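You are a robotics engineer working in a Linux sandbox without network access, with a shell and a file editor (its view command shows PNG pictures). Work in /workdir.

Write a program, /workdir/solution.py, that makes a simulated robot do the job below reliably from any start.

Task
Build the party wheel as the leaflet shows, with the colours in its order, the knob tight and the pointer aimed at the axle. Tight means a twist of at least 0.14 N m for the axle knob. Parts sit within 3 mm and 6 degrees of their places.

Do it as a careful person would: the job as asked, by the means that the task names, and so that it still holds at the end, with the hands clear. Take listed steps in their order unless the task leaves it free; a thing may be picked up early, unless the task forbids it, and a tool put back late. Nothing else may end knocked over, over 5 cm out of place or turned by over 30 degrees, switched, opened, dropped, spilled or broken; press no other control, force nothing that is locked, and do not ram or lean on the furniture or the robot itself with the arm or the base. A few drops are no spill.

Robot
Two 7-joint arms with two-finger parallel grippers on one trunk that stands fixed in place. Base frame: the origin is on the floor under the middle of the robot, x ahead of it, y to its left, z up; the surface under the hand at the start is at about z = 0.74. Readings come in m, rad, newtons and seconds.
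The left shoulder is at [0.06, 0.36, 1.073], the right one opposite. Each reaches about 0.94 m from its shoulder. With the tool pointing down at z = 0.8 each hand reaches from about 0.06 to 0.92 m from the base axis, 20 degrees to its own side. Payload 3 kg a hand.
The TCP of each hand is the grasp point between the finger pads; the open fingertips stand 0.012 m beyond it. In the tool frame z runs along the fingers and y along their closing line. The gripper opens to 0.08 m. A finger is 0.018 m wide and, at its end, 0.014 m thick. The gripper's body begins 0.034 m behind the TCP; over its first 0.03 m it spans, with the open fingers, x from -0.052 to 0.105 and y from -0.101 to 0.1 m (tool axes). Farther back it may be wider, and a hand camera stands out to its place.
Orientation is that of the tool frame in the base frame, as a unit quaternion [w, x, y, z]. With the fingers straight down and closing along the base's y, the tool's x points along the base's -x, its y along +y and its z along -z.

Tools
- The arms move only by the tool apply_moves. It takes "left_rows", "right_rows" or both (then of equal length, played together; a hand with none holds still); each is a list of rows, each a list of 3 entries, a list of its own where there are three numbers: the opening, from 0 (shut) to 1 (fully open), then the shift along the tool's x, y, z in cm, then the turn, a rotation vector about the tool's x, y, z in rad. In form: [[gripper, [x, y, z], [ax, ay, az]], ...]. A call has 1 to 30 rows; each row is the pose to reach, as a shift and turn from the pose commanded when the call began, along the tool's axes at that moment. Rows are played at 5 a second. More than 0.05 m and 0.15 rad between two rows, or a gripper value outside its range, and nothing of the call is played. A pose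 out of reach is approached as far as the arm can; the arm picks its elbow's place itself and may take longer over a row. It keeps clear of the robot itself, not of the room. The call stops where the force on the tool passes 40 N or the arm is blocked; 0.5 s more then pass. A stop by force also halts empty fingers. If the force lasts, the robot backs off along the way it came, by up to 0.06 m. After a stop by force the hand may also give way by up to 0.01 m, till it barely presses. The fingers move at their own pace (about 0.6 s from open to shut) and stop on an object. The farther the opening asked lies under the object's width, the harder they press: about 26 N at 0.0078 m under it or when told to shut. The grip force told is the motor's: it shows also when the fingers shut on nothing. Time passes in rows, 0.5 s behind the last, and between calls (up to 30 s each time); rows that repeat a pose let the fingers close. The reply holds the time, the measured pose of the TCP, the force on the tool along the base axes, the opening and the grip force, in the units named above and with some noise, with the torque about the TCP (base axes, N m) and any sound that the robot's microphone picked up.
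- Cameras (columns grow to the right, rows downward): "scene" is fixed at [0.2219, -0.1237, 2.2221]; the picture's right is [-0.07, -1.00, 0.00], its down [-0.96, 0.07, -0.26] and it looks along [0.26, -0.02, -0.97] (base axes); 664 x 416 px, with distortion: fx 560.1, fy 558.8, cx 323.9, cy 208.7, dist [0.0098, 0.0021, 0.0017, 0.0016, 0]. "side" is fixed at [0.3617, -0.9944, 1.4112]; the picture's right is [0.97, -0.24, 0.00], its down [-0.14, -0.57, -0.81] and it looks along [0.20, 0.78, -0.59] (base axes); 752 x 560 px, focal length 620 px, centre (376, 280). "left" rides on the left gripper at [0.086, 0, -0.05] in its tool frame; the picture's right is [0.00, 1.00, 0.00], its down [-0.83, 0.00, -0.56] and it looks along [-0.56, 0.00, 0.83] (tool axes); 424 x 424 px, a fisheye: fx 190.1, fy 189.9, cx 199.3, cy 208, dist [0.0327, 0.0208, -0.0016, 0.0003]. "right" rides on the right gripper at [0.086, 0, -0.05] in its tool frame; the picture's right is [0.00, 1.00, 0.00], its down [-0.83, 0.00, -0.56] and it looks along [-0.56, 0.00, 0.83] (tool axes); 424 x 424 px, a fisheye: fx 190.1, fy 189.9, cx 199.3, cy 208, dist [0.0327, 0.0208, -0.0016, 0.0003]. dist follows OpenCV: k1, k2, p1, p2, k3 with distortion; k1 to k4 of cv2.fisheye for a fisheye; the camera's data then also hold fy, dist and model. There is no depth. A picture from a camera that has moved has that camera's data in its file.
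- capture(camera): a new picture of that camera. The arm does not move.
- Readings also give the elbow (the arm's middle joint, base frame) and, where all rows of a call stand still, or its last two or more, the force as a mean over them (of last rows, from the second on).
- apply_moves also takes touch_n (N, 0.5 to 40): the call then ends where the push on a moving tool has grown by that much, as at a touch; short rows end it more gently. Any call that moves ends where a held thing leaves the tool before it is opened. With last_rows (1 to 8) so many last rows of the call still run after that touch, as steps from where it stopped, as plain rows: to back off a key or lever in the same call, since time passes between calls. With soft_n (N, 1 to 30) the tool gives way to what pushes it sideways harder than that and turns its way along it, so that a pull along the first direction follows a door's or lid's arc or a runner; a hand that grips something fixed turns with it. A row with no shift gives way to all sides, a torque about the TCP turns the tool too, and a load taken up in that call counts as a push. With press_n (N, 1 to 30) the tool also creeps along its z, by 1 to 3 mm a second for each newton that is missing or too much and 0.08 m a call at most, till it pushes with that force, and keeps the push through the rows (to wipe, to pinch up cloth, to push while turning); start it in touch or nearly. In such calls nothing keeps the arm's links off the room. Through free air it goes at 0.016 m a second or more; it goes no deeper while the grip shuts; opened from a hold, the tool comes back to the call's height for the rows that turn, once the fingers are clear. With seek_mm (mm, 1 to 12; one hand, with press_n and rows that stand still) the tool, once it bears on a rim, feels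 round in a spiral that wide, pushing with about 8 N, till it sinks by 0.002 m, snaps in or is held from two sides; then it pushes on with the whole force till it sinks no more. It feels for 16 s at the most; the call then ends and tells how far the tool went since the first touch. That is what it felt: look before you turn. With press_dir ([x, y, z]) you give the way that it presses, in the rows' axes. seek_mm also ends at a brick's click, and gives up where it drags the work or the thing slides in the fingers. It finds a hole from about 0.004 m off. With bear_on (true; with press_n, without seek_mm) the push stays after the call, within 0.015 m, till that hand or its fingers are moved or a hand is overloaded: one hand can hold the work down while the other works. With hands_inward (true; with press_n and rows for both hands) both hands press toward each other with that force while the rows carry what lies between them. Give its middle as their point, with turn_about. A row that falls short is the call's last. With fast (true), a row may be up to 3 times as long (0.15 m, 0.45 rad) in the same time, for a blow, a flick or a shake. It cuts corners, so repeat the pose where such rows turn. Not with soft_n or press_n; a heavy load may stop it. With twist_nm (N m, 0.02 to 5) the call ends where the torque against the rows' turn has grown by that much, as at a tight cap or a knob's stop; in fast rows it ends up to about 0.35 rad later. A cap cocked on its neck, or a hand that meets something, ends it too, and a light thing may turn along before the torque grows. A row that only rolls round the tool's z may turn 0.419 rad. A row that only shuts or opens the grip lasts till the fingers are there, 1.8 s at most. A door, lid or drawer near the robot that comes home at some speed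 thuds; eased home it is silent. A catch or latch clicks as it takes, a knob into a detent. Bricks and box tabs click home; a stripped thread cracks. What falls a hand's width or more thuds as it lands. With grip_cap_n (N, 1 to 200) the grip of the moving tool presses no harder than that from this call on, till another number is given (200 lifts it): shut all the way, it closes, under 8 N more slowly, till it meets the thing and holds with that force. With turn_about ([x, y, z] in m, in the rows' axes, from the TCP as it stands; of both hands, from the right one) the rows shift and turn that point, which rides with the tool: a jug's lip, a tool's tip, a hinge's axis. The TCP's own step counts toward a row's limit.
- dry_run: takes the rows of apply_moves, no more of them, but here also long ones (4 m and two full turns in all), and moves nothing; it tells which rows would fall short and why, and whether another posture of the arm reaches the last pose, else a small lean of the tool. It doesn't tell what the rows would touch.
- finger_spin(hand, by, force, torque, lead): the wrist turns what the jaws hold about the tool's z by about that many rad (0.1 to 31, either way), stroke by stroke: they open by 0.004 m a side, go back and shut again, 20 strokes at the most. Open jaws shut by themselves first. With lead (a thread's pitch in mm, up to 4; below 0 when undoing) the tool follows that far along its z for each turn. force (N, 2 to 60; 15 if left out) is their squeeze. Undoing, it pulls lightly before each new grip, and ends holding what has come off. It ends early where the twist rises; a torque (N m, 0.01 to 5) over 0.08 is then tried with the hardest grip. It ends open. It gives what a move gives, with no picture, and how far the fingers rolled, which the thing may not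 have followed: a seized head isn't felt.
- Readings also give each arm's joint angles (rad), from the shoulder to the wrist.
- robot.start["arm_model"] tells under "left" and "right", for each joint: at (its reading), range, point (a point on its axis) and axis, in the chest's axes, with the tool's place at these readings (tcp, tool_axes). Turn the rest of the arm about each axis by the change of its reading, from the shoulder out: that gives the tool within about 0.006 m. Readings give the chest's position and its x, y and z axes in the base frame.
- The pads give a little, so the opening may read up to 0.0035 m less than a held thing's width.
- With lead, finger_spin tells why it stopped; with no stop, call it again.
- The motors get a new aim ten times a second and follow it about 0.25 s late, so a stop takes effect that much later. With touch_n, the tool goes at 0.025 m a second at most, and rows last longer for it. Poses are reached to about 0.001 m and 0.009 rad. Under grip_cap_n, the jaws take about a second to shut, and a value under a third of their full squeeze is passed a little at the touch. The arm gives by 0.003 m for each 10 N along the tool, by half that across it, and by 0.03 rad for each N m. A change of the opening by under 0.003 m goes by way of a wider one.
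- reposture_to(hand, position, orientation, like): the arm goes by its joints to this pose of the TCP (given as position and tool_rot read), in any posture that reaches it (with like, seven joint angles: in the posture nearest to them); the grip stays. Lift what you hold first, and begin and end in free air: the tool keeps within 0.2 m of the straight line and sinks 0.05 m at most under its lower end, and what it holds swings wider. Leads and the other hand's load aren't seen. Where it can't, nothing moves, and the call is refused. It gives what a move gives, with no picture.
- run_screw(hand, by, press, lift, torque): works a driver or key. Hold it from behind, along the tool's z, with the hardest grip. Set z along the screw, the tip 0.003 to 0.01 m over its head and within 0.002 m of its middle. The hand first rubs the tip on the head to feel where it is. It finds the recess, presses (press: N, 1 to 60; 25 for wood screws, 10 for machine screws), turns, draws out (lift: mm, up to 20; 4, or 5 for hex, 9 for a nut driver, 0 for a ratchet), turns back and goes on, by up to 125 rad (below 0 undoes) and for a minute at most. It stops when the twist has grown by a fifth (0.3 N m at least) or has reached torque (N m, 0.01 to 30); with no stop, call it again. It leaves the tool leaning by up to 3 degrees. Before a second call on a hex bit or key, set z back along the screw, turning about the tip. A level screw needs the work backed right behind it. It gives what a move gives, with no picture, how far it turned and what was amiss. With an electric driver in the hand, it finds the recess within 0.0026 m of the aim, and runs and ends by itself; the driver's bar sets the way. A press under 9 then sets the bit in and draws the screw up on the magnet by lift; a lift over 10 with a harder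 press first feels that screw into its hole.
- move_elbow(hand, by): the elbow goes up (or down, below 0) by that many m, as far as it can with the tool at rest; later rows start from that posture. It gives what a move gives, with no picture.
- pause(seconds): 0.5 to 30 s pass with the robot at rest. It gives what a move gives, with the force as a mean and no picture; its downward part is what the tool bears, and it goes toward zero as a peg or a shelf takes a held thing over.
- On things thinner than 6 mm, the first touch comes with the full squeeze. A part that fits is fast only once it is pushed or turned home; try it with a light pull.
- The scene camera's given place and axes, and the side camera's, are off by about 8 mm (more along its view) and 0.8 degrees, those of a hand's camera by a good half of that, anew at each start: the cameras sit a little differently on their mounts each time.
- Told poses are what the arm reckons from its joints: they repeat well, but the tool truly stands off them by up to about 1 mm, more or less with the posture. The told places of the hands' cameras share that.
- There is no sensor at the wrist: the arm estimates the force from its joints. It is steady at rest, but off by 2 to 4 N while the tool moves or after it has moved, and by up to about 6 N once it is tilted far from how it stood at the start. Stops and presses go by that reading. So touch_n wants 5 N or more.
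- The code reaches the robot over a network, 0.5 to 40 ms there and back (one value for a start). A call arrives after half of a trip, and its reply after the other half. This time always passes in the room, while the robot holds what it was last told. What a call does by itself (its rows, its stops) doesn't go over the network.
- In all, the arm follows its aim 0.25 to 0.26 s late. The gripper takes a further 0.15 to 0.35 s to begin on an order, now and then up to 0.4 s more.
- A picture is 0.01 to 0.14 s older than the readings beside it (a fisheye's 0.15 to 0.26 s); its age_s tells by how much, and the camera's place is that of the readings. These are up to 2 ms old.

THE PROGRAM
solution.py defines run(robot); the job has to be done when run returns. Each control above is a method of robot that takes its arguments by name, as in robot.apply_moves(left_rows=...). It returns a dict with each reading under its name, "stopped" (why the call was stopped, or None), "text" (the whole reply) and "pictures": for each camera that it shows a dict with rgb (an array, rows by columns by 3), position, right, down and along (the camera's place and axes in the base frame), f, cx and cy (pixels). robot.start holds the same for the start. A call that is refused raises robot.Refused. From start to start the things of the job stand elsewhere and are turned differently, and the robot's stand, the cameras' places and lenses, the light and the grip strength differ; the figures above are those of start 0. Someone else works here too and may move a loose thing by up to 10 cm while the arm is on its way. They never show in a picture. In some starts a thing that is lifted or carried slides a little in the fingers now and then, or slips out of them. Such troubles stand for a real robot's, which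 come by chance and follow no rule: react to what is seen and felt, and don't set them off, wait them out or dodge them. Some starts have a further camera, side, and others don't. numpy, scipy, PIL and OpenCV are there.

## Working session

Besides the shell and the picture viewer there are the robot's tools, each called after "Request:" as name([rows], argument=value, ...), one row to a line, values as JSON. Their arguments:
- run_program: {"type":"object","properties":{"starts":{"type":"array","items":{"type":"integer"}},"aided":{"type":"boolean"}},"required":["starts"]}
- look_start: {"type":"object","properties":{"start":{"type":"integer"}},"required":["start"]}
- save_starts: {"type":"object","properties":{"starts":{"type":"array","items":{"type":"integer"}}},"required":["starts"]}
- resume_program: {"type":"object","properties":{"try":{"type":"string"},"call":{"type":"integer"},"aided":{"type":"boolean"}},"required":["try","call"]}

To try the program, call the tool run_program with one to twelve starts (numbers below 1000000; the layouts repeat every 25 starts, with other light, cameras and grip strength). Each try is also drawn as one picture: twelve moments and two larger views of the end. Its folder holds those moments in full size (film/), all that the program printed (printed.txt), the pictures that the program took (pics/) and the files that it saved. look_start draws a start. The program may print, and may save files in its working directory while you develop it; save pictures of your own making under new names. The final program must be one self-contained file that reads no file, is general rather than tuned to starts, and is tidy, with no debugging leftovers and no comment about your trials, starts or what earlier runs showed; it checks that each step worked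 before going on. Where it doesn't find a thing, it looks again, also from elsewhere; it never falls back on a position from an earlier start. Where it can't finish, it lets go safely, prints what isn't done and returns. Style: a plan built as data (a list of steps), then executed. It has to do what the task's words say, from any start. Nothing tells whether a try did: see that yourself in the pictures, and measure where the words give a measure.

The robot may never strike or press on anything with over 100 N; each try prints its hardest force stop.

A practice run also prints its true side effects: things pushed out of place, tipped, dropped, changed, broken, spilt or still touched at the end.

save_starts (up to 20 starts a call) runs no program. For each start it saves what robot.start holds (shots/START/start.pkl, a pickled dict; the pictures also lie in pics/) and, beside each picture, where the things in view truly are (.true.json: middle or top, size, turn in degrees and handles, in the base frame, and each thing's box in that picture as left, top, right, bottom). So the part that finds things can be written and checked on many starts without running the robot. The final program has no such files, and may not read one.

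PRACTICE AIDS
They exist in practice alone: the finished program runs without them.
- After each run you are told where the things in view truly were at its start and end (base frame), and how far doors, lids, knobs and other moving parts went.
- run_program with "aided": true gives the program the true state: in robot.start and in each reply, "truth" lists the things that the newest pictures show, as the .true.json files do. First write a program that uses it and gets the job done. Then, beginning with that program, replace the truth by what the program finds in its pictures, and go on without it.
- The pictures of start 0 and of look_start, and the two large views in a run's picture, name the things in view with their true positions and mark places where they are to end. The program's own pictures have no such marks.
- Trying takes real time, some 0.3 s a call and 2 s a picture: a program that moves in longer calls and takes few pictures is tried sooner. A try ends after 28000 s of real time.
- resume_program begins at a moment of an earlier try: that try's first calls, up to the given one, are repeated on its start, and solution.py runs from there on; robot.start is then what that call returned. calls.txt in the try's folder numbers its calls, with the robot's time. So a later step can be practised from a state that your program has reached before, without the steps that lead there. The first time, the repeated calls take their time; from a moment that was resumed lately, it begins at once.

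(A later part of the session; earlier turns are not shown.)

```bash
cd /workdir && cat src/d_find.py; cat lg.sh; cat xlog.py; cat dev.py
```

```text
# ---------------------------------------------------------------- finding things

# Levels of a finding's score, of a fallen thing's plainness, and of how well a place is in sight.
TRACE, FOUND, SURE, PLAIN = 0.07, 0.2, 0.3, 0.42
LEAD, PROOF = 0.22, 0.42
IN_SIGHT, CLOSE_UP = 0.3, 0.85
FAIR_SHARE = 0.35

BRASS = (Colour((28, 70), (0.6, 1), (0.15, 9)), Colour((35, 70), (0.15, 1), (0.5, 9)))
DARK_BRASS = (Colour((28, 41.5), (0.55, 1), (0.15, 9)),)
WOOD = (Colour((29.8, 38), (0.44, 0.76), (0.28, 1)),)
BLACK = (Colour(saturation=(0, 0.42), value=(0, 0.3)), Colour(saturation=(0, 0.2), value=(0, 0.42)))
WEDGE_COLOURS = {"red": (Colour((-12, 15), (0.22, 1), (0.33, 9)),),
                 "orange": (Colour((16, 27), (0.5, 1), (0.45, 9)), Colour((16, 31), (0.36, 1), (0.7, 9))),
                 "yellow": (Colour((42, 58), (0.35, 1), (0.42, 9)),),
                 "green": (Colour((110, 155), (0.18, 1), (0.3, 9)),),
                 "blue": (Colour((205, 235), (0.18, 1), (0.25, 9)),),
                 "purple": (Colour((255, 300), (0.14, 1), (0.25, 9)),)}


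@dataclass(eq=False)
class Kind:
    """What a thing looks like. `rests` are the ways it can lie, each with the range of turns that look different."""
    model: Model
    colours: tuple
    rests: list

    def coloured(self, hsv):
        return np.any([colour.holds(hsv) for colour in self.colours], axis=0)

    def unlike_yellow(self):
        """The same kind, less the hues that a peg shares with the yellow wedge."""
        return replace(self, colours=DARK_BRASS) if self.model is PEG else self

    def nearest_rest(self, T):
        return min(self.rests, key=lambda rest: abs(tilt_of(rest[0]) - tilt_of(T)))

    def turns(self, T):
        """The range of turns that look different when the thing lies as in this pose."""
        return self.nearest_rest(T)[1]

    def at_rest(self, T):
        """The pose on the table that is nearest to this one."""
        rest, middle = self.nearest_rest(T)[0], pose(centre_of(self.model, T))
        axis = UP if tilt_of(rest) < 0.1 else unit(T[:3, 2] * (1, 1, 0))
        T = middle @ swung(T[:3, 2], axis) @ inv(middle) @ T
        if tilt_of(rest) > 0.1:
            T = T @ spin(-wrap(np.arctan2(T[2, 0], T[2, 1]), np.pi / 2))
        return shift(z=TABLE_Z - moved(T, self.model.corners)[:, 2].min()) @ T


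def upright(turns, first=0):
    return [(spin(np.radians(first)), np.radians(turns))]


def lying(half_width, middle):
    return [(shift(z=half_width * MM) @ pitch(np.pi / 2) @ shift(z=-middle * MM) @ spin(np.pi / 2), 2 * np.pi)]


KINDS = {
    "leaflet": Kind(LEAFLET, (Colour(saturation=(0, 0.2), value=(0.4, 9)),), upright(90, first=-45)),
    "plinth": Kind(PLINTH, (Colour((95, 155), (0.12, 1), (0.12, 0.65)),), upright(360)),
    "disc": Kind(DISC, (Colour((15, 100), (0, 0.3), (0.45, 9)),), upright(60)),
    "rack": Kind(RACK, WOOD, upright(180)),
    **{f"{name} wedge": Kind(WEDGE, colours, upright(360)) for name, colours in WEDGE_COLOURS.items()},
    "stand": Kind(STAND, WOOD, upright(90)),
    "pointer": Kind(POINTER, BLACK, upright(360) + lying(10, 5)),
    "knob": Kind(KNOB, BLACK, upright(0)),
    "washer": Kind(WASHER, (Colour(saturation=(0, 0.26), value=(0.25, 9)),), upright(0)),
    "ring": Kind(RING, BRASS, upright(0)),
    "post": Kind(POST, WOOD, upright(90) + lying(7.7, 35)),
    "peg": Kind(PEG, BRASS, upright(0) + lying(5.8, 19)),
}


def centre_of(model, T):
    return moved(T, model.solids[0].middle)


def radius_of(model, T):
    """How far a model's main body spreads, seen from above."""
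    return np.linalg.norm((moved(T, model.solids[0].corners) - centre_of(model, T))[:, :2], axis=1).max()


def proposals(kind, rest, views, masks, area, floor):
    """Poses, best first, at which the pictures show a patch of the kind's colour and footprint on the table."""
    middle, radius = centre_of(kind.model, rest), radius_of(kind.model, rest)
    body = moved(rest, kind.model.solids[0].corners) - middle
    cell = max(2 * MM, radius / 20)
    xs, ys = (np.arange(low - radius, high + radius, cell) for low, high in area.T)
    ground = np.dstack([*np.meshgrid(xs, ys), np.full((len(ys), len(xs)), floor + middle[2])])
    total, weight = 0, 0.03
    for view, mask in zip(views, masks):
        detail, pixels = view.detail(ground)
        detail = detail * sample(mask, pixels)
        total, weight = total + detail * sample(kind.coloured(view.hsv).astype(np.float32), pixels), weight + detail
    coloured = (total / weight).astype(np.float32)
    half = int(radius / cell) + 4
    yaws = np.arange(0, max(kind.turns(rest), 0.01) - 1e-6, np.radians(7.5))
    scores = []
    for yaw in yaws:
        inner = np.zeros((2 * half + 1,) * 2, np.float32)
        outline = moved(spin(yaw), body)[:, :2] / cell + half
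        cv2.fillConvexPoly(inner, cv2.convexHull((outline * 16).astype(np.int32)), 1, shift=4)
        outer = cv2.dilate(inner, np.ones((7, 7))) - cv2.dilate(inner, np.ones((3, 3)))
        scores.append(cv2.filter2D(coloured, -1, inner / inner.sum() - 0.9 * outer / outer.sum()))
    best, turn = np.max(scores, axis=0), np.argmax(scores, axis=0)
    best *= ((ground[..., :2] > area[0]) & (ground[..., :2] < area[1])).all(2)
    peaks = np.argwhere((best == ndimage.maximum_filter(best, 7)) & (best > max(0.08, 0.25 * best.max())))
    return [shift(xs[i], ys[j], floor) @ spin(yaws[turn[j, i]]) @ shift(-middle[0], -middle[1]) @ rest
            for j, i in peaks[np.argsort(-best[tuple(peaks.T)])]]


def best_views(model, T, views, count=3):
    """The views that show a model best, with a weight for each."""
    corners = moved(T, model.corners[::max(1, len(model.corners) // 24)])
    details = np.array([view.detail(corners)[0].mean() for view in views])
    order = [i for i in np.argsort(-details)[:count] if details[i] > max(0.02, 0.25 * details.max())]
    return [views[i] for i in order], np.sqrt(details[order])


def fit(model, T, views, screens, spread, reaches=(4, 2.5, 1.5, 1.5), frame=None, most=250):
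    """Refine a pose by the edges; `spread` is the doubt of a shift and a turn, at the model's middle or in a frame."""
    middle, spread = pose(centre_of(model, T)) if frame is None else frame, np.asarray(spread, float)
    cameras = [inv(view.camera) for view in views]
    hiding = [[(m, C @ S) for m, S in view.fingers() + list(screens)] for view, C in zip(views, cameras)]

    def posed(x):
        full = np.zeros(6)
        full[spread > 0] = x
        return middle @ pose(full[:3], full[3:]) @ inv(middle) @ T

    x, supports = adjust(lambda x: [(view, model, C @ posed(x), H, most) for view, C, H in zip(views, cameras, hiding)],
                         spread[spread > 0], reaches)
    return posed(x), np.array(supports)


def sweep(model, T, views, weights, screens, offsets, yaws=(0,), slants=((0, 0, 0),), pivot=None):
    """Of a pose turned by each yaw, slanted and shifted by each offset, the one that the edges bear out best."""
    middle, tried = pose(centre_of(model, T) if pivot is None else pivot), []
    for yaw, slant in itertools.product(yaws, slants):
        turned = middle @ pose(turn=slant) @ spin(yaw) @ inv(middle) @ T
        found = [search(view, model, turned, offsets, view.fingers() + screens) for view in views]
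        support = sum(weight * share * support for weight, (support, share) in zip(weights, found))
        tried.append((support.max(), pose(offsets[support.argmax()]) @ turned))
    return max(tried, key=lambda t: t[0])[1]


def best_turn(model, T, view, screens, reach, pivot):
    """A pose turned round a point as the picture bears out best; no turn is preferred."""
    def turned(yaw):
        return pose(pivot) @ spin(yaw) @ pose(-pivot) @ T

    def merit(yaw):
        return search(view, model, turned(yaw), grid(0, 1), screens, 300)[0][0] - 0.04 * min(abs(yaw) / 0.05, 1)

    return turned(max(np.linspace(-reach, reach, 49), key=merit))


def evidence(kind, T, view, offsets, screens, alike, sideways=1.0):
    """How well edges and colour bear out a pose moved by each offset, and the share of the edges that counts.

    Edges in front of the bodies that look `alike` don't count, upright ones in the picture only by `sideways`.
    """
    camera = inv(view.camera)
    sight = Sight(view, kind.model, camera @ T, [(model, camera @ S) for model, S in view.fingers() + screens], 200)
    at, normals = sight.lines(camera @ T)
    outside, coloured = view.mask([(kind.model, T)]), kind.coloured(view.hsv).astype(np.float32)
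    outward = sample(outside, at + 3 * normals) - sample(outside, at - 3 * normals)
    at = view.lens(moved(camera @ T, sight.points) + (offsets @ camera[:3, :3].T)[:, None])
    contrast = outward * (sample(coloured, at - 2 * normals) - sample(coloured, at + 2 * normals))
    weight = sight.weight * (sideways + (1 - sideways) * np.abs(normals[:, 1]))
    counts = sample(view.mask(alike), at) * weight / (weight.sum() + 1e-9)
    return (counts * (sight.agreement(at, normals) + 0.4 * contrast)).sum(1), counts.sum(1)


def plainness(kind, T, views, screens, alike):
    """How well a pose is borne out by the views that show it best. It takes two, and the poorest counts most."""
    values = []
    for view in best_views(kind.model, T, views, 4)[0]:
        support, counted = evidence(kind, T, view, grid(MM, MM), screens, alike)
        if counted.mean() * search(view, kind.model, T, grid(0, 1), view.fingers() + screens)[1] > 0.35:
            values.append((support / (counted + 1e-9)).max())
    return (min(values) + np.mean(values)) / 2 if len(values) > 1 else 0.0


def in_fingers(kind, T, view, play, alike):
    """The pose of a held thing that may have gone aside, sagged and tipped between the pads by about `play`."""
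    (aside, sag, tip), tried = play, []
    frame = pose(view.tool[:3, 3]) @ spin(np.arctan2(-view.tool[0, 1], view.tool[1, 1]))
    steps = np.array(list(itertools.product(aside * np.linspace(-2.5, 2.5, 7), [0], sag * np.linspace(-2.5, 2.5, 51))))
    offsets = steps @ frame[:3, :3].T
    for angle in tip * np.linspace(-2.5, 2.5, 11):
        tipped = frame @ pitch(angle) @ inv(frame) @ T
        support, counted = evidence(kind, tipped, view, offsets, [], alike, 0.13)
        change = np.minimum(np.linalg.norm(steps, axis=1) / (2.5 * MM) + abs(angle) / 0.1, 1)
        merit = support - 0.5 * counted - 0.13 * change - 0.02 * ((steps[:, 0] / aside) ** 2 + (angle / tip) ** 2)
        tried.append((merit.max(), pose(offsets[merit.argmax()]) @ tipped))
    spread = (min(aside, MM), 0.7 * MM, min(sag, 0.7 * MM), 0, min(tip, 0.015), 0.01 if kind.turns(T) else 0)
    fitted, support = fit(kind.model, max(tried, key=lambda t: t[0])[1], [view], [], spread, (2.5, 1.5, 1.5), frame)
    return fitted if support[0] > TRACE else T


def colour_share(kind, T, view, screens):
    """The share of the thing's main body, as far as it is in sight, that shows in its colour."""
    body = kind.model.solids[0]
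    picks = np.random.default_rng(0).integers(len(body.corners), size=(3, 80))
    points = moved(T, body.middle + 0.9 * (body.corners[picks].mean(0) - body.middle))
    detail, pixels = view.detail(points)
    seen = detail > 0
    for model, S in screens:
        seen &= ~model.hides(moved(inv(S), points), moved(inv(S), view.camera[:3, 3]))
    return ((kind.coloured(sample(view.hsv, pixels)) & seen).sum() + FAIR_SHARE) / (seen.sum() + 1)


@dataclass
class Finding:
    """A pose, how well edges and colour bear it out (0 to 1), and how well the place was in sight."""
    pose: np.ndarray
    score: float = 0.0
    sight: float = 0.0
    edges: float = 0.0

    @property
    def certainty(self):
        return self.score * min(1.0, self.sight / 0.55)


def examine(kind, T, views, screens, doubt=None):
    """Look for a thing within `doubt` of a pose, on the same level; with no doubt given, the pose is a rough guess."""
    model, radius, turns = kind.model, radius_of(kind.model, T), kind.turns(T)
    views, weights = best_views(model, T, views)
    if not views:
        return Finding(T)
    if doubt is None:
        doubt, step = max(9 * MM, radius / 7), min(0.2, max(0.04, 4 * MM / radius))
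        yaws = np.arange(-turns / 2, turns / 2 + 1e-6, step)
        T = sweep(model, T, views[:2], weights, screens, grid(doubt, doubt / 6), yaws)
        if radius > 0.08:
            T = fit(model, T, views, screens, (doubt, doubt, 0, 0, 0, 0.05), (8, 6, 4, 2.5))[0]
            slides = np.arange(-radius, radius, 1.5 * MM)[:, None] / 2
            T = sweep(model, T, views, weights, screens, np.r_[slides * T[:3, 0], slides * T[:3, 1]])
        doubt = 3 * MM
    swing = min(0.2, doubt / radius) if turns else 0
    T = sweep(model, T, views, weights, screens, grid(doubt, max(MM, doubt / 7)), sorted({-swing, 0, swing}))
    T, supports = fit(model, T, views, screens, (doubt, doubt, 0, 0, 0, swing), (3, 2, 1.5, 1.5))
    colours = [colour_share(kind, T, view, screens) for view in views]
    shares = np.array([search(view, model, T, grid(0, 1), view.fingers() + screens)[1] for view in views])
    sight = weights * shares + 1e-9
    edges = np.average(supports, weights=sight) * min(1.0, 3 * shares.max())
    return Finding(T, edges * min(1.0, np.average(colours, weights=sight) / FAIR_SHARE), sight.max(), edges)


def fit_fallen(kind, T, views, screens):
    """The pose of a thing near a rough guess; it may lie higher or lower, and aslant."""
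    model, turns = kind.model, kind.turns(T)
    views, weights = best_views(model, T, views, 4)
    if len(views) < 2:
        return T
    ways = level(np.r_[[(0, 0)], circle(1, 6)], 0)
    rounds = [(12 * MM, np.arange(-turns / 2, turns / 2 + 1e-6, 0.2), ways[:1]),
              (9 * MM, (-0.2, 0, 0.2), np.r_[0.25 * ways, 0.5 * ways[1:]]),
              (4 * MM, (-0.08, 0, 0.08), 0.12 * ways)]
    for reach, yaws, slants in rounds:
        T = sweep(model, T, views, weights, screens, grid(reach, reach / 4, axes=3), yaws if turns else (0,), slants)
    return fit(model, T, views, screens, (3 * MM, 3 * MM, 3 * MM, 0.1, 0.1, 0.1), (3, 2, 1.5, 1.5))[0]


def find_table(views):
    """The low and high corner of the table's top, less a narrow border."""
    slides = np.outer(np.arange(-0.2, 0.2, 0.002), (0, 1, 0))
    T = sweep(TABLE, shift(0.7, -0.1, TABLE_Z), views, np.ones(len(views)), [], slides)
    return T[:2, 3] + np.outer((-1, 1), TABLE.corners.max(0)[:2] - 0.015)


def mount_by_fingers(views):
    """Where a camera sits on its hand, from where the fingers show. The views are told of it."""
    view, offsets = views[0], grid(16 * MM, 1.5 * MM, axes=3)
    support = sum(search(view, model, T, offsets)[0] for model, T in view.fingers())
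    rough = pose(-offsets[support.argmax()] @ view.tool[:3, :3]) @ view.mount
    fingers = finger_poses(view.width)
    x, _ = adjust(lambda x: [(view, FINGER, inv(pose(x) @ rough) @ F, ()) for F in fingers], [2 * MM] * 3)
    for view in views:
        view.mount = pose(x) @ rough
    return view.mount


def mount_by_landmarks(views, things):
    """A camera's place and turn on its hand, from the fingers and from large things seen in several views."""
    shown = [(view, k) for view in views for k, thing in enumerate(things)
             if examine(thing.kind, thing.pose, [view], [], 4 * MM).score > 0.3]

    def scene(x):
        mount = views[0].mount @ pose(x[:3], x[3:6])
        poses = [shift(*y[:2]) @ thing.pose @ spin(y[2]) for thing, y in zip(things, x[6:].reshape(-1, 3))]
        fingers = [(FINGER, inv(mount) @ F) for F in finger_poses(views[0].width)]
        return ([(view, model, F, ()) for view in views[:2] for model, F in fingers]
                + [(view, things[k].model, inv(view.tool @ mount) @ poses[k], fingers) for view, k in shown])

    x, _ = adjust(scene, [2 * MM] * 3 + [0.008] * 3 + [3 * MM, 3 * MM, 0.03] * len(things))
    mount = views[0].mount @ pose(x[:3], x[3:6])
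    for view in views:
        view.mount = mount
    return mount
#!/bin/bash
# lg.sh run start from to [pattern]
f=$(ls -d runs/0$1_start$2)/detail.txt
awk -v a=$3 -v b=$4 '{n=substr($1,2)+0} n>=a && n<=b' $f | grep -E "${5:-.}" | sed "s/, 'press_dir[^}]*//; s/ q \[[^]]*\]//; s/; the commanded pose.*//; s/  */ /g; s/the force on the tool changed by as much as was asked/TOUCH/; s/the [a-z]* tool went since the first touch/went/; s/stopped in row/row/; s/ ([a-z]* hand)//; s/plinth s-1.00 [^;]*; //" | cut -c1-${W:-170}


# ================================================================ practice logging
import pickle, traceback, builtins
np.set_printoptions(suppress=True,precision=1,linewidth=220)
DET=open('detail.txt','w'); LOOKS=[]; ST=dict(n=0,t=0,truth=[],pic=None,B=None)
NAME={'plinth':'wheel plinth','disc':'wheel disc','ring':'bearing ring','washer':'hub washer','peg':'wheel peg','post':'pointer post','knob':'axle knob'}
T0=[time.time()]; LIMIT=[4000]
def note(*a): builtins.print(f"[{ST['n']} {ST['t']:.0f}s]",*a,file=DET,flush=True)
def print(*a): builtins.print(f"[{ST['n']} {ST['t']:.0f}s]",*a); note('PRINT',*a)
_call=Hand.call
def call(self,control,**k):
    ST['n']+=1
    if time.time()-T0[0]>LIMIT[0]: raise SystemError('real-time limit')
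    r=_call(self,control,**k); ST['t']=r.get('time',ST['t'])
    if 'truth' in r: ST['truth']=r['truth']
    if control=='capture': ST['pic']=r['pictures'][self.name]
    elif control=='dry_run':
        if 'fall short' in r['text']: note('    dry',r['text'][:260].replace('\n',' | '))
    else:
        rows=k.get(self.name+'_rows',[]); extra=[l for l in r['text'].split('\n') if not l.startswith(('left_','right_','chest','time','stops so far','left joints','right joints'))]
        note('    ',self.name[0],control if control!='apply_moves' else len(rows),{a:b for a,b in k.items() if 'rows' not in a and a!='hand'} or '',1000*(self.tool[:3,3]-TABLE_Z*UP),'F',self.reading('contact_force'),'w %.1f'%(1000*self.width),'q',np.degrees(self.reading('joint angles')).round().astype(int),' | '.join(extra)[:300])
    return r
Hand.call=call
def mid(t,T): return moved(T,(t.model.corners.min(0)+t.model.corners.max(0))/2)
def verr(t,T=None):
    T=t.pose if T is None else T
    c=[x for x in ST['truth'] if x['name']==NAME.get(t.name,t.name)]
    if not c: return ''
    x=min(c,key=lambda x:np.linalg.norm(mid(t,T)-x['centre'])); return f"err{1000*(mid(t,T)-x['centre'])} tilt {x['tilt']}"
def snap(W): return [(t.name,None if t.place is None else t.pose.copy(),t.lost,t.held,t.fitted,t.base and t.base.name) for t in W.things]
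_hl=Hand.look
def hl(self):
    v=_hl(self); B=ST['B']; g=B.grasp
    LOOKS.append(dict(ST['pic'],n=ST['n'],cam=self.name,width=self.width,mount=self.mount,truth=ST['truth'],world=snap(B.world),table=B.world.table,held=g and (g.thing.name,g.hand.name,g.grip.copy())))
    return v
Hand.look=hl
def wrapm(cls,name,after=None,before=None):
    f=getattr(cls,name)
    def g(self,*a,**k):
        b=before(self,*a,**k) if before else None
        r=f(self,*a,**k)
        if after: after(self,r,b,*a,**k)
        return r
    setattr(cls,name,g)
def after_look(B,v,b,hand,exact=()):
    ch=[]
    for t,o in zip(B.world.things,b):
        if t.place is None or o[1] is None or t.held: continue
        d=apart(t.pose,o[1])
        if t in exact or (d>0.003 and t.base is None) or t.lost!=o[2]: ch.append(f"{t.name} s{SC.get(t,-1):.2f} d{1000*d:.1f}/{np.degrees(wrap(yaw_of(t.pose)-yaw_of(o[1]))):.1f}{' LOST' if t.lost else ''} {verr(t)}")
        if d>0.02 and t.base is None: print('moved',t.name,round(1000*d),verr(t))
    note('  look',hand.name,'; '.join(ch))
SC={}
_ex=World.track
def track(self,view,exact=(),screens=()):
    SC.clear(); global examine
    e=examine
    def ex(kind,T,*a,**k):
        r=e(kind,T,*a,**k)
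        for t in self.things:
            if t.kind is kind and t.place is not None and np.allclose(t.pose,T): SC.setdefault(t,r.score)
        return r
    examine=ex
    try: return _ex(self,view,exact,screens)
    finally: examine=e
World.track=track
wrapm(Builder,'look',after_look,lambda B,*a,**k: snap(B.world))
def after_choose(B,r,b,*a):
    act,g,goal=r
    note('CHOOSE',act.__name__,g.thing.name,g.hand.name,'at',1000*(g.thing.pose[:3,3]-TABLE_Z*UP),'lean %.0f roll %.0f cost %.1f slack %.3f'%(np.degrees(np.arcsin((g.thing.pose@g.grip)[2,0])),np.degrees(ROLL_MIDDLE+g.hand.split(g.thing.pose@g.grip)[5]),g.cost,g.hand.slack(g.thing.pose@g.grip)),'to',1000*goal[:2,3])
    if act.__name__ in('tow','haul','topple'): print(act.__name__,g.thing.name)
wrapm(Builder,'choose',after_choose)
wrapm(Builder,'find_lost',lambda B,r,b,T: [print('found',t.name,1000*(t.pose[:3,3]-TABLE_Z*UP),'tilt %.0f'%np.degrees(tilt_of(t.pose)),verr(t)) for t in b if ST['n']>23],lambda B,T:[t for t in T if t.lost])
def after_weigh(W,r,b,t,T,V):
    if r[0]>0.2: note('  weigh',t.name,len(V),'%.2f'%r[0],1000*(centre_of(t.model,r[1])-TABLE_Z*UP),'tilt %.0f'%np.degrees(tilt_of(r[1])),verr(t,r[1]))
wrapm(World,'weigh',after_weigh)
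def after_hold(B,r,b,*a):
    if r>0.002 and a[1:]!=(JUST_TAKEN,): print('slid',B.grasp.thing.name,'%.1f'%(1000*r),verr(B.grasp.thing,B.grasp.hand.tool@inv(B.grasp.grip)),'vs %.0f'%np.degrees(tilt_of(B.grasp.hand.tool@inv(B.grasp.grip))))
    g=B.grasp; D=b@inv(g.grip); D=inv(b)@g.grip; A,C=inv(b),inv(g.grip); m=g.thing.model.solids[0].middle
    note('  hold',g.thing.name,'J' if a[1:]==(JUST_TAKEN,) else 'K' if a[1:]==(KNOCKED,) else 'C',1000*(moved(C,m)-moved(A,m)),np.degrees(turn_of(C@inv(A))),verr(g.thing,g.hand.tool@C),'vs %.0f'%np.degrees(tilt_of(g.hand.tool@C)))
wrapm(Builder,'measure_hold',after_hold,lambda B,*a: B.grasp.grip.copy())
_si=Builder.sits
def si(B,t,hand):
    global examine
    e=examine; R=[]
    def ex(kind,T,V,S,doubt=None):
        r=e(kind,T,V,S,doubt)
        if kind is t.kind and doubt in (MM,5*MM) and np.allclose(T,t.pose): R.append('%.2f/%.1f'%(r.score,1000*apart(r.pose,T)))
        return r
    examine=ex
    try: r=_si(B,t,hand)
    finally: examine=e
    note('  SITS',t.name,r,' '.join(R),verr(t))
    if len(R)>2: print('sits',t.name,r,' '.join(R),verr(t))
    return r
Builder.sits=si
wrapm(World,'stray',lambda W,r,b,*a: note('  stray',1000*r))
wrapm(Builder,'go_down',lambda B,r,b,s,T: (note('  down',r,1000*(B.grasp.hand.tool-T@B.grasp.grip)[:3,3]), s.wobbly and print('probe',r,1000*(B.grasp.hand.tool-T@B.grasp.grip)[:2,3])))
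wrapm(Builder,'insert',lambda B,r,b,*a: note('  insert',r))
def after_ready(B,r,b):
    note('ready',r,[(h.name,1000*(inv(NOMINAL_MOUNT)@h.mount)[:3,3],np.degrees(turn_of(inv(NOMINAL_MOUNT)@h.mount)).round(2).tolist()) for h in B.hands],'lost',[t.name for t in B.world.things if t.lost])
wrapm(Builder,'get_ready',after_ready)
wrapm(Builder,'__init__',lambda B,*a: ST.update(B=B))
_run=run
def run(robot):
    t0=time.process_time(); T0[0]=time.time()
    try: _run(robot)
    except Exception:
        print(traceback.format_exc()[-1200:])
    finally:
        print('cpu',round(time.process_time()-t0)); pickle.dump(LOOKS,open('looks.pkl','wb'))
import numpy as np, cv2, pickle, glob
from PIL import Image
np.set_printoptions(suppress=True,linewidth=200,precision=3)
for f in sorted(glob.glob('/workdir/src/[a-w]_*.py')): exec(compile(open(f).read(),f,'exec'))
from cam import load, start, truth
def draw(view,items,box=None,k=4,pad=18):
    """items: (model, T_cam, screens)"""
    P=[Sight(view,m,T,sc,most=400).lines(T)[0] for m,T,sc in items]
    A=np.concatenate(P)
    if box is None:
        if not len(A): A=np.array([[200,200.]])
        c=(A.min(0)+A.max(0))/2; r=(A.max(0)-A.min(0)).max()/2+pad
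        box=(c[0]-r,c[1]-r,2*r)
    S=k if k>20 else int(box[2]*k); s=S/box[2]
    M=np.array([[s,0,-box[0]*s],[0,s,-box[1]*s]])
    im=cv2.warpAffine(np.clip(view.rgb*1.25,0,255).astype(np.uint8),M,(S,S),flags=cv2.INTER_CUBIC)
    for p in A:
        q=(p-box[:2])*s; cv2.circle(im,(int(round(q[0]*8)),int(round(q[1]*8))),6,(0,255,255),-1,cv2.LINE_AA,3)
    return im
def sheet(ims,name,cols=4,labels=None):
    h=max(i.shape[0] for i in ims); w=max(i.shape[1] for i in ims)
    W=np.zeros((h*((len(ims)+cols-1)//cols),w*cols,3),np.uint8)
    for i,im in enumerate(ims):
        im=np.ascontiguousarray(im)
        if labels: cv2.putText(im,str(labels[i]),(4,16),0,0.5,(255,255,0),1,cv2.LINE_AA)
        W[(i//cols)*h:(i//cols)*h+im.shape[0],(i%cols)*w:(i%cols)*w+im.shape[1]]=im
    Image.fromarray(W).save(name)
def topview(view,T,half,res):
    g=np.arange(-half,half,res); X,Y=np.meshgrid(g,-g)
    P=moved(T,np.dstack([X,Y,0*X])*MM)
    uv=view.pixels(P).astype(np.float32)
    return np.clip(cv2.remap(view.rgb,uv,None,cv2.INTER_CUBIC)*1.25,0,255).astype(np.uint8)
def gridim(im,half,res,step=10):
    im=im.copy(); o=im.copy()
    for v in np.arange(-(half//step)*step,half,step):
        p=int(round((v+half)/res)); c=(255,255,255) if v else (255,0,0)
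        cv2.line(o,(p,0),(p,len(im)),c,1); cv2.line(o,(0,p),(len(im),p),c,1)
    return cv2.addWeighted(im,0.75,o,0.25,0)
def coarse(view,model,T,r=10,yaws=(0,),step=1.0,screens=()):
    best=(-1,T); O=grid(r*MM,step*MM)
    for a in yaws:
        s,_=search(view,model,T@spin(a),O,screens)
        if s.max()>best[0]: best=(s.max(),pose(O[s.argmax()])@T@spin(a))
    return best
def aff(t,s):
    A=np.diag([*s,1.0]); A[:3,3]=np.array(t)*MM; return A
def rounded(l,w,h,r,at=(0,0),z0=0,**k):
    pts=[]
    for a in np.radians([0,22.5,45,67.5,90]):
        for z in (z0+h-r+r*np.sin(a),z0+r-r*np.sin(a)):
            for c in oblong(l-2*r,w-2*r,at):
                for b in np.radians([0,30,60,90]): pts.append([*(c+np.sign(c-at)*r*np.cos(a)*np.array([np.cos(b),np.sin(b)])),z])
    return Solid(np.round(pts,6),**k)
def line_only(line):
    m=Model([prism(oblong(.01,.01),-50,-49.99,weight=0)],[line]); return m
def shape_fit(V,T0,pieces,mount_free=False,reaches=(4,3,2,1.5,1.5),pose_spread=(3,3,0.001,.05),mount0=None):
    """pieces: name -> (model, [placements], spread of tx,ty,tz,sx,sy,sz (sy<0: tied to sx)), scale about z=0 of model"""
    names=list(pieces); sp=[*(np.array(pose_spread[:3])*MM),pose_spread[3]]+([.005]*3+[.008]*3 if mount_free else [1e-9]*6)
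    for n in names: sp+=[max(abs(v),1e-9) for v in pieces[n][2]]
    m0=V[0].mount if mount0 is None else mount0
    def parts(x):
        T=shift(*x[:3])@T0@spin(x[3]); out=[]
        for k,n in enumerate(names):
            y=x[10+6*k:16+6*k].copy()
            if pieces[n][2][4]<0: y[4]=y[3]
            for P in pieces[n][1]: out.append((pieces[n][0],T@P@aff(y[:3],1+y[3:])))
        return T,out
    def scene(x):
        M=m0@pose(x[4:7],x[7:10]); T,out=parts(x); E=[]
        for v in V:
            C=inv(v.tool@M); W=[(m,C@A) for m,A in out]
            F=[(FINGER,inv(M)@f) for f in finger_poses(v.width)] if 'FINGER' in globals() else []
            E+=[(v,m,A,[w for w in W if w[1] is not A]+F) for m,A in W]
        return E
    x,s=adjust(scene,sp,reaches)
    T,out=parts(x); M=m0@pose(x[4:7],x[7:10])
    print('pose',(T[:3,3]*1000).round(2),np.degrees(yaw_of(T)).round(2),'mount',((inv(NOMINAL_MOUNT)@M)[:3,3]*1000).round(2),np.degrees(turn_of(inv(NOMINAL_MOUNT)@M)).round(3),'support',np.mean(s).round(3))
    for k,n in enumerate(names):
        y=x[10+6*k:16+6*k].copy()
        if pieces[n][2][4]<0: y[4]=y[3]
        m=pieces[n][0]; pts=m.points[m.rim_weight>0] if m.solids[0].weight==0 else m.corners
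        c=moved(pieces[n][1][0]@aff(y[:3],1+y[3:]),pts)*1000
        print('  ',n,'min',c.min(0).round(2),'max',c.max(0).round(2),'size',(c.max(0)-c.min(0)).round(2),'mid',((c.max(0)+c.min(0))/2).round(2))
    E=scene(x); n=len(out)
    return T,M,[[(e[1],e[2],e[3]) for e in E[i*n:(i+1)*n]] for i in range(len(V))]
def log(s): return pickle.load(open(glob.glob(f'/workdir/runs/01[4-6]_start{s}/log.pkl')[0],'rb'))

def views(s):
    M=pickle.load(open('/workdir/mounts.pkl','rb'))[s]; out=[]
    for p in log(s):
        v=View(p,p['width'],M[p['cam']]); v.cam=p['cam']; v.tag=p['tag']; v.truth=p['truth']; out.append(v)
    return out

def looks(run,s):
    L=pickle.load(open(f'/workdir/runs/{run:03d}_start{s}/looks.pkl','rb')); M={p['cam']:p['mount'] for p in L}; out=[]
    for p in L:
        v=View(p,p['width'],M[p['cam']]); v.cam=p['cam']; v.truth=p['truth']; v.n=p['n']; v.rec=p; out.append(v)
    return out
def world_at(v):
    W=World(); W.table=v.rec['table']; S=v.rec['world']
    for order in (None,'plinth','stand','disc'):
        for t,(name,T,lost,held,fitted,base) in zip(W.things,S):
            if T is not None and base==order: t.settle(T,W[base] if base else None); t.lost,t.held,t.fitted=lost,held,fitted
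    return W
def at(L,n): return next(v for v in L if v.n>=n)
def show(v,W,k=2,only=None):
    C=inv(v.camera); items=[(t.model,C@t.pose,()) for t in W.things if t.place is not None and not t.lost and not t.held and (only is None or t.name in only)]
    h=v.rec['held']
    if h and h[1]==v.cam: items.append((KINDS[h[0]].model,C@v.tool@inv(h[2]),()))
    return draw(v,items,box=(0,0,424),k=k)
```

```bash
cd /workdir && grep -n "plinth" runs/033_start248/detail.txt | cut -c1-260 | head -90
```

```text
23:[32 71s]   look right plinth s0.61 d0.9/-0.4 err[ 1.2 -0.1  0. ] tilt 0; disc s0.38 d1.5/0.4 err[ 1.5 -0.2  0. ] tilt 0
26:[34 74s]   look right plinth s0.64 d0.1/0.0 err[ 1.1 -0.1  0. ] tilt 0; disc s0.37 d0.6/-0.6 err[1.2 0.3 0. ] tilt 0
35:[40 84s]   look right plinth s0.64 d0.1/0.0 err[ 1.1 -0.   0. ] tilt 0; disc s0.40 d0.0/0.0 err[1.2 0.3 0. ] tilt 0
39:[43 87s]   look right plinth s0.65 d0.3/-0.1 err[ 1.  -0.3  0. ] tilt 0
51:[55 109s]   look right plinth s0.24 d0.0/0.0 err[ 1.  -0.3  0. ] tilt 0
54:[57 111s]   look right plinth s0.21 d0.0/0.0 err[ 1.  -0.3  0. ] tilt 0
65:[65 125s]   look right plinth s-1.00 d0.6/0.1 err[1.1 0.2 0. ] tilt 0; disc s-1.00 d0.8/0.0 err[0.7 0.1 0. ] tilt 0; peg s0.27 d4.4/0.0 err[0.7 3.6 0.3] tilt 0
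76:[75 143s]   look right plinth s-1.00 d1.3/-0.1 err[ 1.  -1.1  0. ] tilt 0; disc s-1.00 d1.4/0.1 err[ 0.7 -1.3  0. ] tilt 0
79:[77 147s]   look right plinth s-1.00 d0.1/-0.0 err[ 0.9 -1.2  0. ] tilt 0; disc s-1.00 d0.2/0.0 err[ 0.6 -1.4  0. ] tilt 0
89:[84 156s]   look right plinth s-1.00 d0.4/0.0 err[ 0.7 -1.5  0. ] tilt 0; disc s-1.00 d0.4/0.0 err[ 0.4 -1.7  0. ] tilt 0
104:[97 173s]   look right plinth s-1.00 d1.4/0.1 err[ 1.1 -0.1  0. ] tilt 0; disc s-1.00 d1.6/-0.0 err[ 0.8 -0.1  0. ] tilt 0
107:[99 177s]   look right plinth s-1.00 d0.2/0.0 err[0.9 0.  0. ] tilt 0; disc s-1.00 d0.2/0.0 err[0.6 0.  0. ] tilt 0
118:[107 186s]   look right plinth s-1.00 d0.2/-0.1 err[ 1.  -0.1  0. ] tilt 0; disc s-1.00 d0.2/-0.3 err[ 0.8 -0.1  0. ] tilt 0
129:[117 201s]   look right plinth s-1.00 d1.1/-0.1 err[0.3 0.8 0. ] tilt 0; disc s-1.00 d1.0/-0.3 err[-0.   0.4  0. ] tilt 0
133:[119 206s]   look right plinth s-1.00 d15.0/28.7 err[14.8  4.5  0. ] tilt 0; disc s-1.00 d0.1/0.1 err[0.1 0.4 0. ] tilt 0
142:[125 213s]   look right plinth s-1.00 d0.5/0.0 err[15.3  4.6  0. ] tilt 0; disc s-1.00 d0.2/0.0 err[0.3 0.4 0. ] tilt 0
153:[135 230s]   look right plinth s-1.00 d15.2/-28.9 err[0.5 1.  0. ] tilt 0; disc s-1.00 d0.3/-0.5 err[0.5 0.6 0. ] tilt 0
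156:[137 234s]   look right plinth s-1.00 d4.4/-9.5 err[-3.8  0.9  0. ] tilt 0; disc s-1.00 d0.8/0.8 err[1.1 0.2 0. ] tilt 0
164:[142 241s]   look right plinth s-1.00 d0.5/1.1 err[-3.3  1.   0. ] tilt 0; disc s-1.00 d0.2/-0.3 err[1.  0.3 0. ] tilt 0
175:[152 257s]   look right plinth s-1.00 d3.5/8.6 err[-0.2 -0.4  0. ] tilt 0; disc s-1.00 d1.7/-0.0 err[-0.6 -0.4  0. ] tilt 0
178:[154 262s]   look right plinth s-1.00 d0.1/0.1 err[-0.2 -0.5  0. ] tilt 0; disc s-1.00 d0.1/0.2 err[-0.6 -0.4  0. ] tilt 0
188:[161 271s]   look right plinth s-1.00 d0.2/-0.0 err[-0.2 -0.3  0. ] tilt 0; disc s-1.00 d0.0/-0.1 err[-0.6 -0.3  0. ] tilt 0
199:[171 286s]   look right plinth s-1.00 d1.9/-0.1 err[ 1.7 -0.6  0. ] tilt 0; disc s-1.00 d2.0/-0.0 err[ 1.4 -0.6  0. ] tilt 0
202:[173 292s]   look right plinth s-1.00 d0.1/0.1 err[ 1.7 -0.5  0. ] tilt 0; disc s-1.00 d0.2/0.0 err[ 1.3 -0.3  0. ] tilt 0
210:[178 300s]   look right plinth s-1.00 d0.2/-0.1 err[ 1.6 -0.6  0. ] tilt 0; disc s-1.00 d0.2/0.1 err[ 1.3 -0.6  0. ] tilt 0
214:[181 308s]   look right plinth s-1.00 d15.5/28.9 err[16.3  4.2  0. ] tilt 0; peg s0.42 d1.5/0.0 err[ 2.3 -0.8  0.3] tilt 0
221:[188 319s]   look right plinth s-1.00 d13.0/-22.7 err[3.6 1.6 0. ] tilt 0; disc s-1.00 d1.5/0.0 err[0.  0.8 0. ] tilt 0
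224:[190 324s]   look right plinth s-1.00 d14.9/27.5 err[17.9  5.9  0. ] tilt 0; disc s-1.00 d0.5/0.0 err[0.3 0.4 0. ] tilt 0
234:[197 332s]   look right plinth s-1.00 d4.3/9.5 err[21.1  8.7  0. ] tilt 0; disc s-1.00 d0.6/-0.0 err[0.  0.8 0. ] tilt 0
245:[207 351s]   look right plinth s-1.00 d4.2/7.3 err[24.9 10.7  0. ] tilt 0; disc s-1.00 d1.4/-0.1 err[ 1.1 -0.1  0. ] tilt 0
248:[209 354s]   look right plinth s-1.00 d0.3/0.3 err[25. 11.  0.] tilt 0; disc s-1.00 d0.1/-0.0 err[ 1. -0.  0.] tilt 0
256:[214 361s]   look right plinth s-1.00 d0.1/-0.0 err[24.9 11.1  0. ] tilt 0; disc s-1.00 d0.2/0.8 err[1.  0.2 0. ] tilt 0
267:[224 381s]   look right plinth s-1.00 d13.5/26.1 err[30.8 23.2  0. ] tilt 0; disc s-1.00 d0.4/0.2 err[ 0.9 -0.1  0. ] tilt 0
270:[226 385s]   look right plinth s-1.00 d11.7/21.7 err[31.1 34.9  0. ] tilt 0; disc s-1.00 d0.1/-0.0 err[ 1.1 -0.1  0. ] tilt 0
279:[232 393s]   look right plinth s-1.00 d0.4/-1.1 err[31.1 34.4  0. ] tilt 0; disc s-1.00 d0.2/0.1 err[ 0.9 -0.   0. ] tilt 0
290:[242 412s]   look right plinth s-1.00 d1.6/1.5 err[30.9 36.   0. ] tilt 0; disc s-1.00 d0.7/0.1 err[0.8 0.7 0. ] tilt 0
293:[244 416s]   look right plinth s-1.00 d12.9/25.2 err[25.8 47.8  0. ] tilt 0; disc s-1.00 d0.2/-0.1 err[0.8 0.5 0. ] tilt 0
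301:[249 423s]   look right plinth s-1.00 d15.2/28.7 err[14.4 57.8  0. ] tilt 0; disc s-1.00 d0.0/-0.2 err[0.7 0.5 0. ] tilt 0
313:[260 446s]   look left plinth s-1.00 d11.6/-24.1 err[22.2 49.3  0. ] tilt 0; disc s-1.00 d2.3/0.1 err[-1.5 -0.1  0. ] tilt 0
316:[262 450s]   look left plinth s-1.00 d3.7/-7.2 err[24.5 46.4  0. ] tilt 0; disc s-1.00 d0.3/0.1 err[-1.3  0.1  0. ] tilt 0
326:[269 460s]   look left plinth s-1.00 d12.1/22.7 err[16.2 55.1  0. ] tilt 0; disc s-1.00 d0.1/-0.2 err[-1.3  0.2  0. ] tilt 0
337:[279 476s]   look left plinth s-1.00 d1.0/-0.9 err[17.  55.5  0. ] tilt 0; disc s-1.00 d0.8/-0.1 err[-0.8  0.8  0. ] tilt 0
340:[281 480s]   look left plinth s-1.00 d12.7/25.2 err[ 5.5 60.8  0. ] tilt 0; disc s-1.00 d0.6/0.1 err[-0.2  0.7  0. ] tilt 0
348:[286 488s]   look left plinth s-1.00 d14.0/25.1 err[-8.4 60.1  0. ] tilt 0; disc s-1.00 d0.7/0.2 err[-0.8  0.4  0. ] tilt 0
354:[291 502s]   look right plinth s-1.00 d17.3/-28.7 err[ 8.8 59.1  0. ] tilt 0; knob s0.52 d3.2/0.0 ; washer s0.47 d1.1/0.0 err[ 0.9 -1.   0. ] tilt 0
361:[298 514s]   look right plinth s-1.00 d13.3/24.9 err[-4.4 60.5  0. ] tilt 0; disc s-1.00 d0.8/0.0 err[1.1 0.3 0. ] tilt 0
364:[300 518s]   look right plinth s-1.00 d1.5/2.2 err[-5.9 60.2  0. ] tilt 0; disc s-1.00 d0.3/-0.2 err[0.8 0.3 0. ] tilt 0
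374:[307 528s]   look right plinth s-1.00 d3.0/5.8 err[-8.8 59.5  0. ] tilt 0; disc s-1.00 d0.2/0.2 err[0.8 0.5 0. ] tilt 0
385:[317 542s]   look right plinth s-1.00 d10.1/-19.1 err[ 1.1 61.2  0. ] tilt 0; disc s-1.00 d0.1/-0.1 err[0.7 0.6 0. ] tilt 0
388:[319 545s]   look right plinth s-1.00 d14.6/-27.6 err[15.3 57.7  0. ] tilt 0; disc s-1.00 d0.1/-0.0 err[0.8 0.7 0. ] tilt 0
403:[331 743s]   look right plinth s-1.00 d5.3/11.0 err[10.1 59.   0. ] tilt 0; disc s-1.00 d1.0/0.2 err[ 1.2 -0.2  0. ] tilt 0
414:[341 757s]   look right plinth s-1.00 d1.6/-0.0 err[ 9.3 60.3  0. ] tilt 0; disc s-1.00 d1.6/0.1 err[0.3 1.1 0. ] tilt 0
417:[343 762s]   look right plinth s-1.00 d0.2/-0.1 err[ 9.3 60.5  0. ] tilt 0; disc s-1.00 d0.2/-0.2 err[0.3 1.3 0. ] tilt 0
427:[350 772s]   look right plinth s-1.00 d0.2/1.2 err[ 9.2 60.7  0. ] tilt 0; disc s-1.00 d0.5/0.3 err[0.8 1.2 0. ] tilt 0
431:[354 780s]   look right plinth s-1.00 d15.5/28.7 err[-5.8 59.2  0. ] tilt 0
439:[359 792s]   look right plinth s-1.00 d13.3/-27.4 err[ 8.3 58.   0. ] tilt 0
446:[363 830s]   look right plinth s-1.00 d13.3/-25.1 err[19.8 53.7  0. ] tilt 0
450:[367 840s]   look right plinth s-1.00 d6.3/0.0 err[20.9 47.4  0. ] tilt 0
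456:[371 852s]   look left plinth s-1.00 d7.9/-25.0 err[26.7 41.9  0. ] tilt 0; post s0.01 d1.4/0.1 
482:[395 889s]   look right plinth s-1.00 d2.7/-0.0 err[29.3 42.4  0. ] tilt 0; disc s-1.00 d2.8/-0.0 err[1.1 0.5 0. ] tilt 0
486:[397 894s]   look right plinth s-1.00 d0.4/0.0 err[29.6 42.1  0. ] tilt 0; disc s-1.00 d0.5/0.1 err[1.4 0.1 0. ] tilt 0
496:[404 905s]   look right plinth s-1.00 d0.4/0.1 err[29.3 42.4  0. ] tilt 0; disc s-1.00 d0.4/-0.0 err[1.2 0.3 0. ] tilt 0
524:[428 950s]   look right plinth s-1.00 d1.9/-0.1 err[27.9 41.1  0. ] tilt 0; disc s-1.00 d2.0/-0.1 err[-0.5 -0.3  0. ] tilt 0
527:[430 953s]   look right plinth s-1.00 d0.3/0.0 err[28.1 41.4  0. ] tilt 0; disc s-1.00 d0.3/-0.3 err[-0.3 -0.1  0. ] tilt 0
540:[439 964s]   look right plinth s-1.00 d13.9/-26.3 err[29.9 27.5  0. ] tilt 0; disc s-1.00 d0.3/0.4 err[-0.6 -0.1  0. ] tilt 0
544:[443 972s]   look right plinth s-1.00 d11.3/20.2 err[29.6 39.7  0. ] tilt 0
548:[445 978s]   look right plinth s-1.00 d12.5/-21.3 err[29.9 27.2  0. ] tilt 0
552:[448 986s]   look right plinth s-1.00 d14.4/-27.5 err[27.  13.1  0. ] tilt 0
554:[450 995s]   look right plinth s-1.00 d15.2/-25.0 err[15.8  2.7  0. ] tilt 0
556:[452 1002s]   look right plinth s-1.00 d14.7/-28.7 err[1.2 1.1 0. ] tilt 0
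582:[475 1059s]   look right plinth s-1.00 d2.6/-2.5 err[ 0.3 -1.4  0. ] tilt 0; disc s-1.00 d2.9/0.1 err[ 0.1 -0.9  0. ] tilt 0
585:[477 1062s]   look right plinth s-1.00 d0.4/-0.0 err[ 0.2 -1.8  0. ] tilt 0; disc s-1.00 d0.3/-0.1 err[-0.  -1.2  0. ] tilt 0
596:[484 1071s]   look right plinth s-1.00 d0.4/-0.1 err[ 0.3 -1.5  0. ] tilt 0; disc s-1.00 d0.1/0.1 err[ 0.  -1.1  0. ] tilt 0
634:[516 1137s]   look right plinth s-1.00 d1.1/-0.1 err[ 0.1 -1.3  0. ] tilt 0; disc s-1.00 d0.9/0.2 err[-0.1 -0.8  0. ] tilt 0
637:[518 1140s]   look right plinth s-1.00 d0.4/0.0 err[ 0.4 -1.5  0. ] tilt 0; disc s-1.00 d0.3/-0.2 err[ 0.2 -0.8  0. ] tilt 0
650:[527 1150s]   look right plinth s-1.00 d0.3/-0.1 err[ 0.1 -1.5  0. ] tilt 0; disc s-1.00 d0.4/0.1 err[-0.1 -1.   0. ] tilt 0
689:[561 1215s]   look right plinth s-1.00 d2.2/0.4 err[-0.2  0.2  0. ] tilt 0; disc s-1.00 d2.1/0.2 err[-1.   0.5  0. ] tilt 0
692:[563 1218s]   look right plinth s-1.00 d0.6/-0.4 err[0.4 0.2 0. ] tilt 0; disc s-1.00 d1.0/0.0 err[0.1 0.6 0. ] tilt 0
705:[572 1229s]   look right plinth s-1.00 d0.4/-0.1 err[0.8 0.2 0. ] tilt 0; disc s-1.00 d0.4/0.1 err[0.4 0.6 0. ] tilt 0
```

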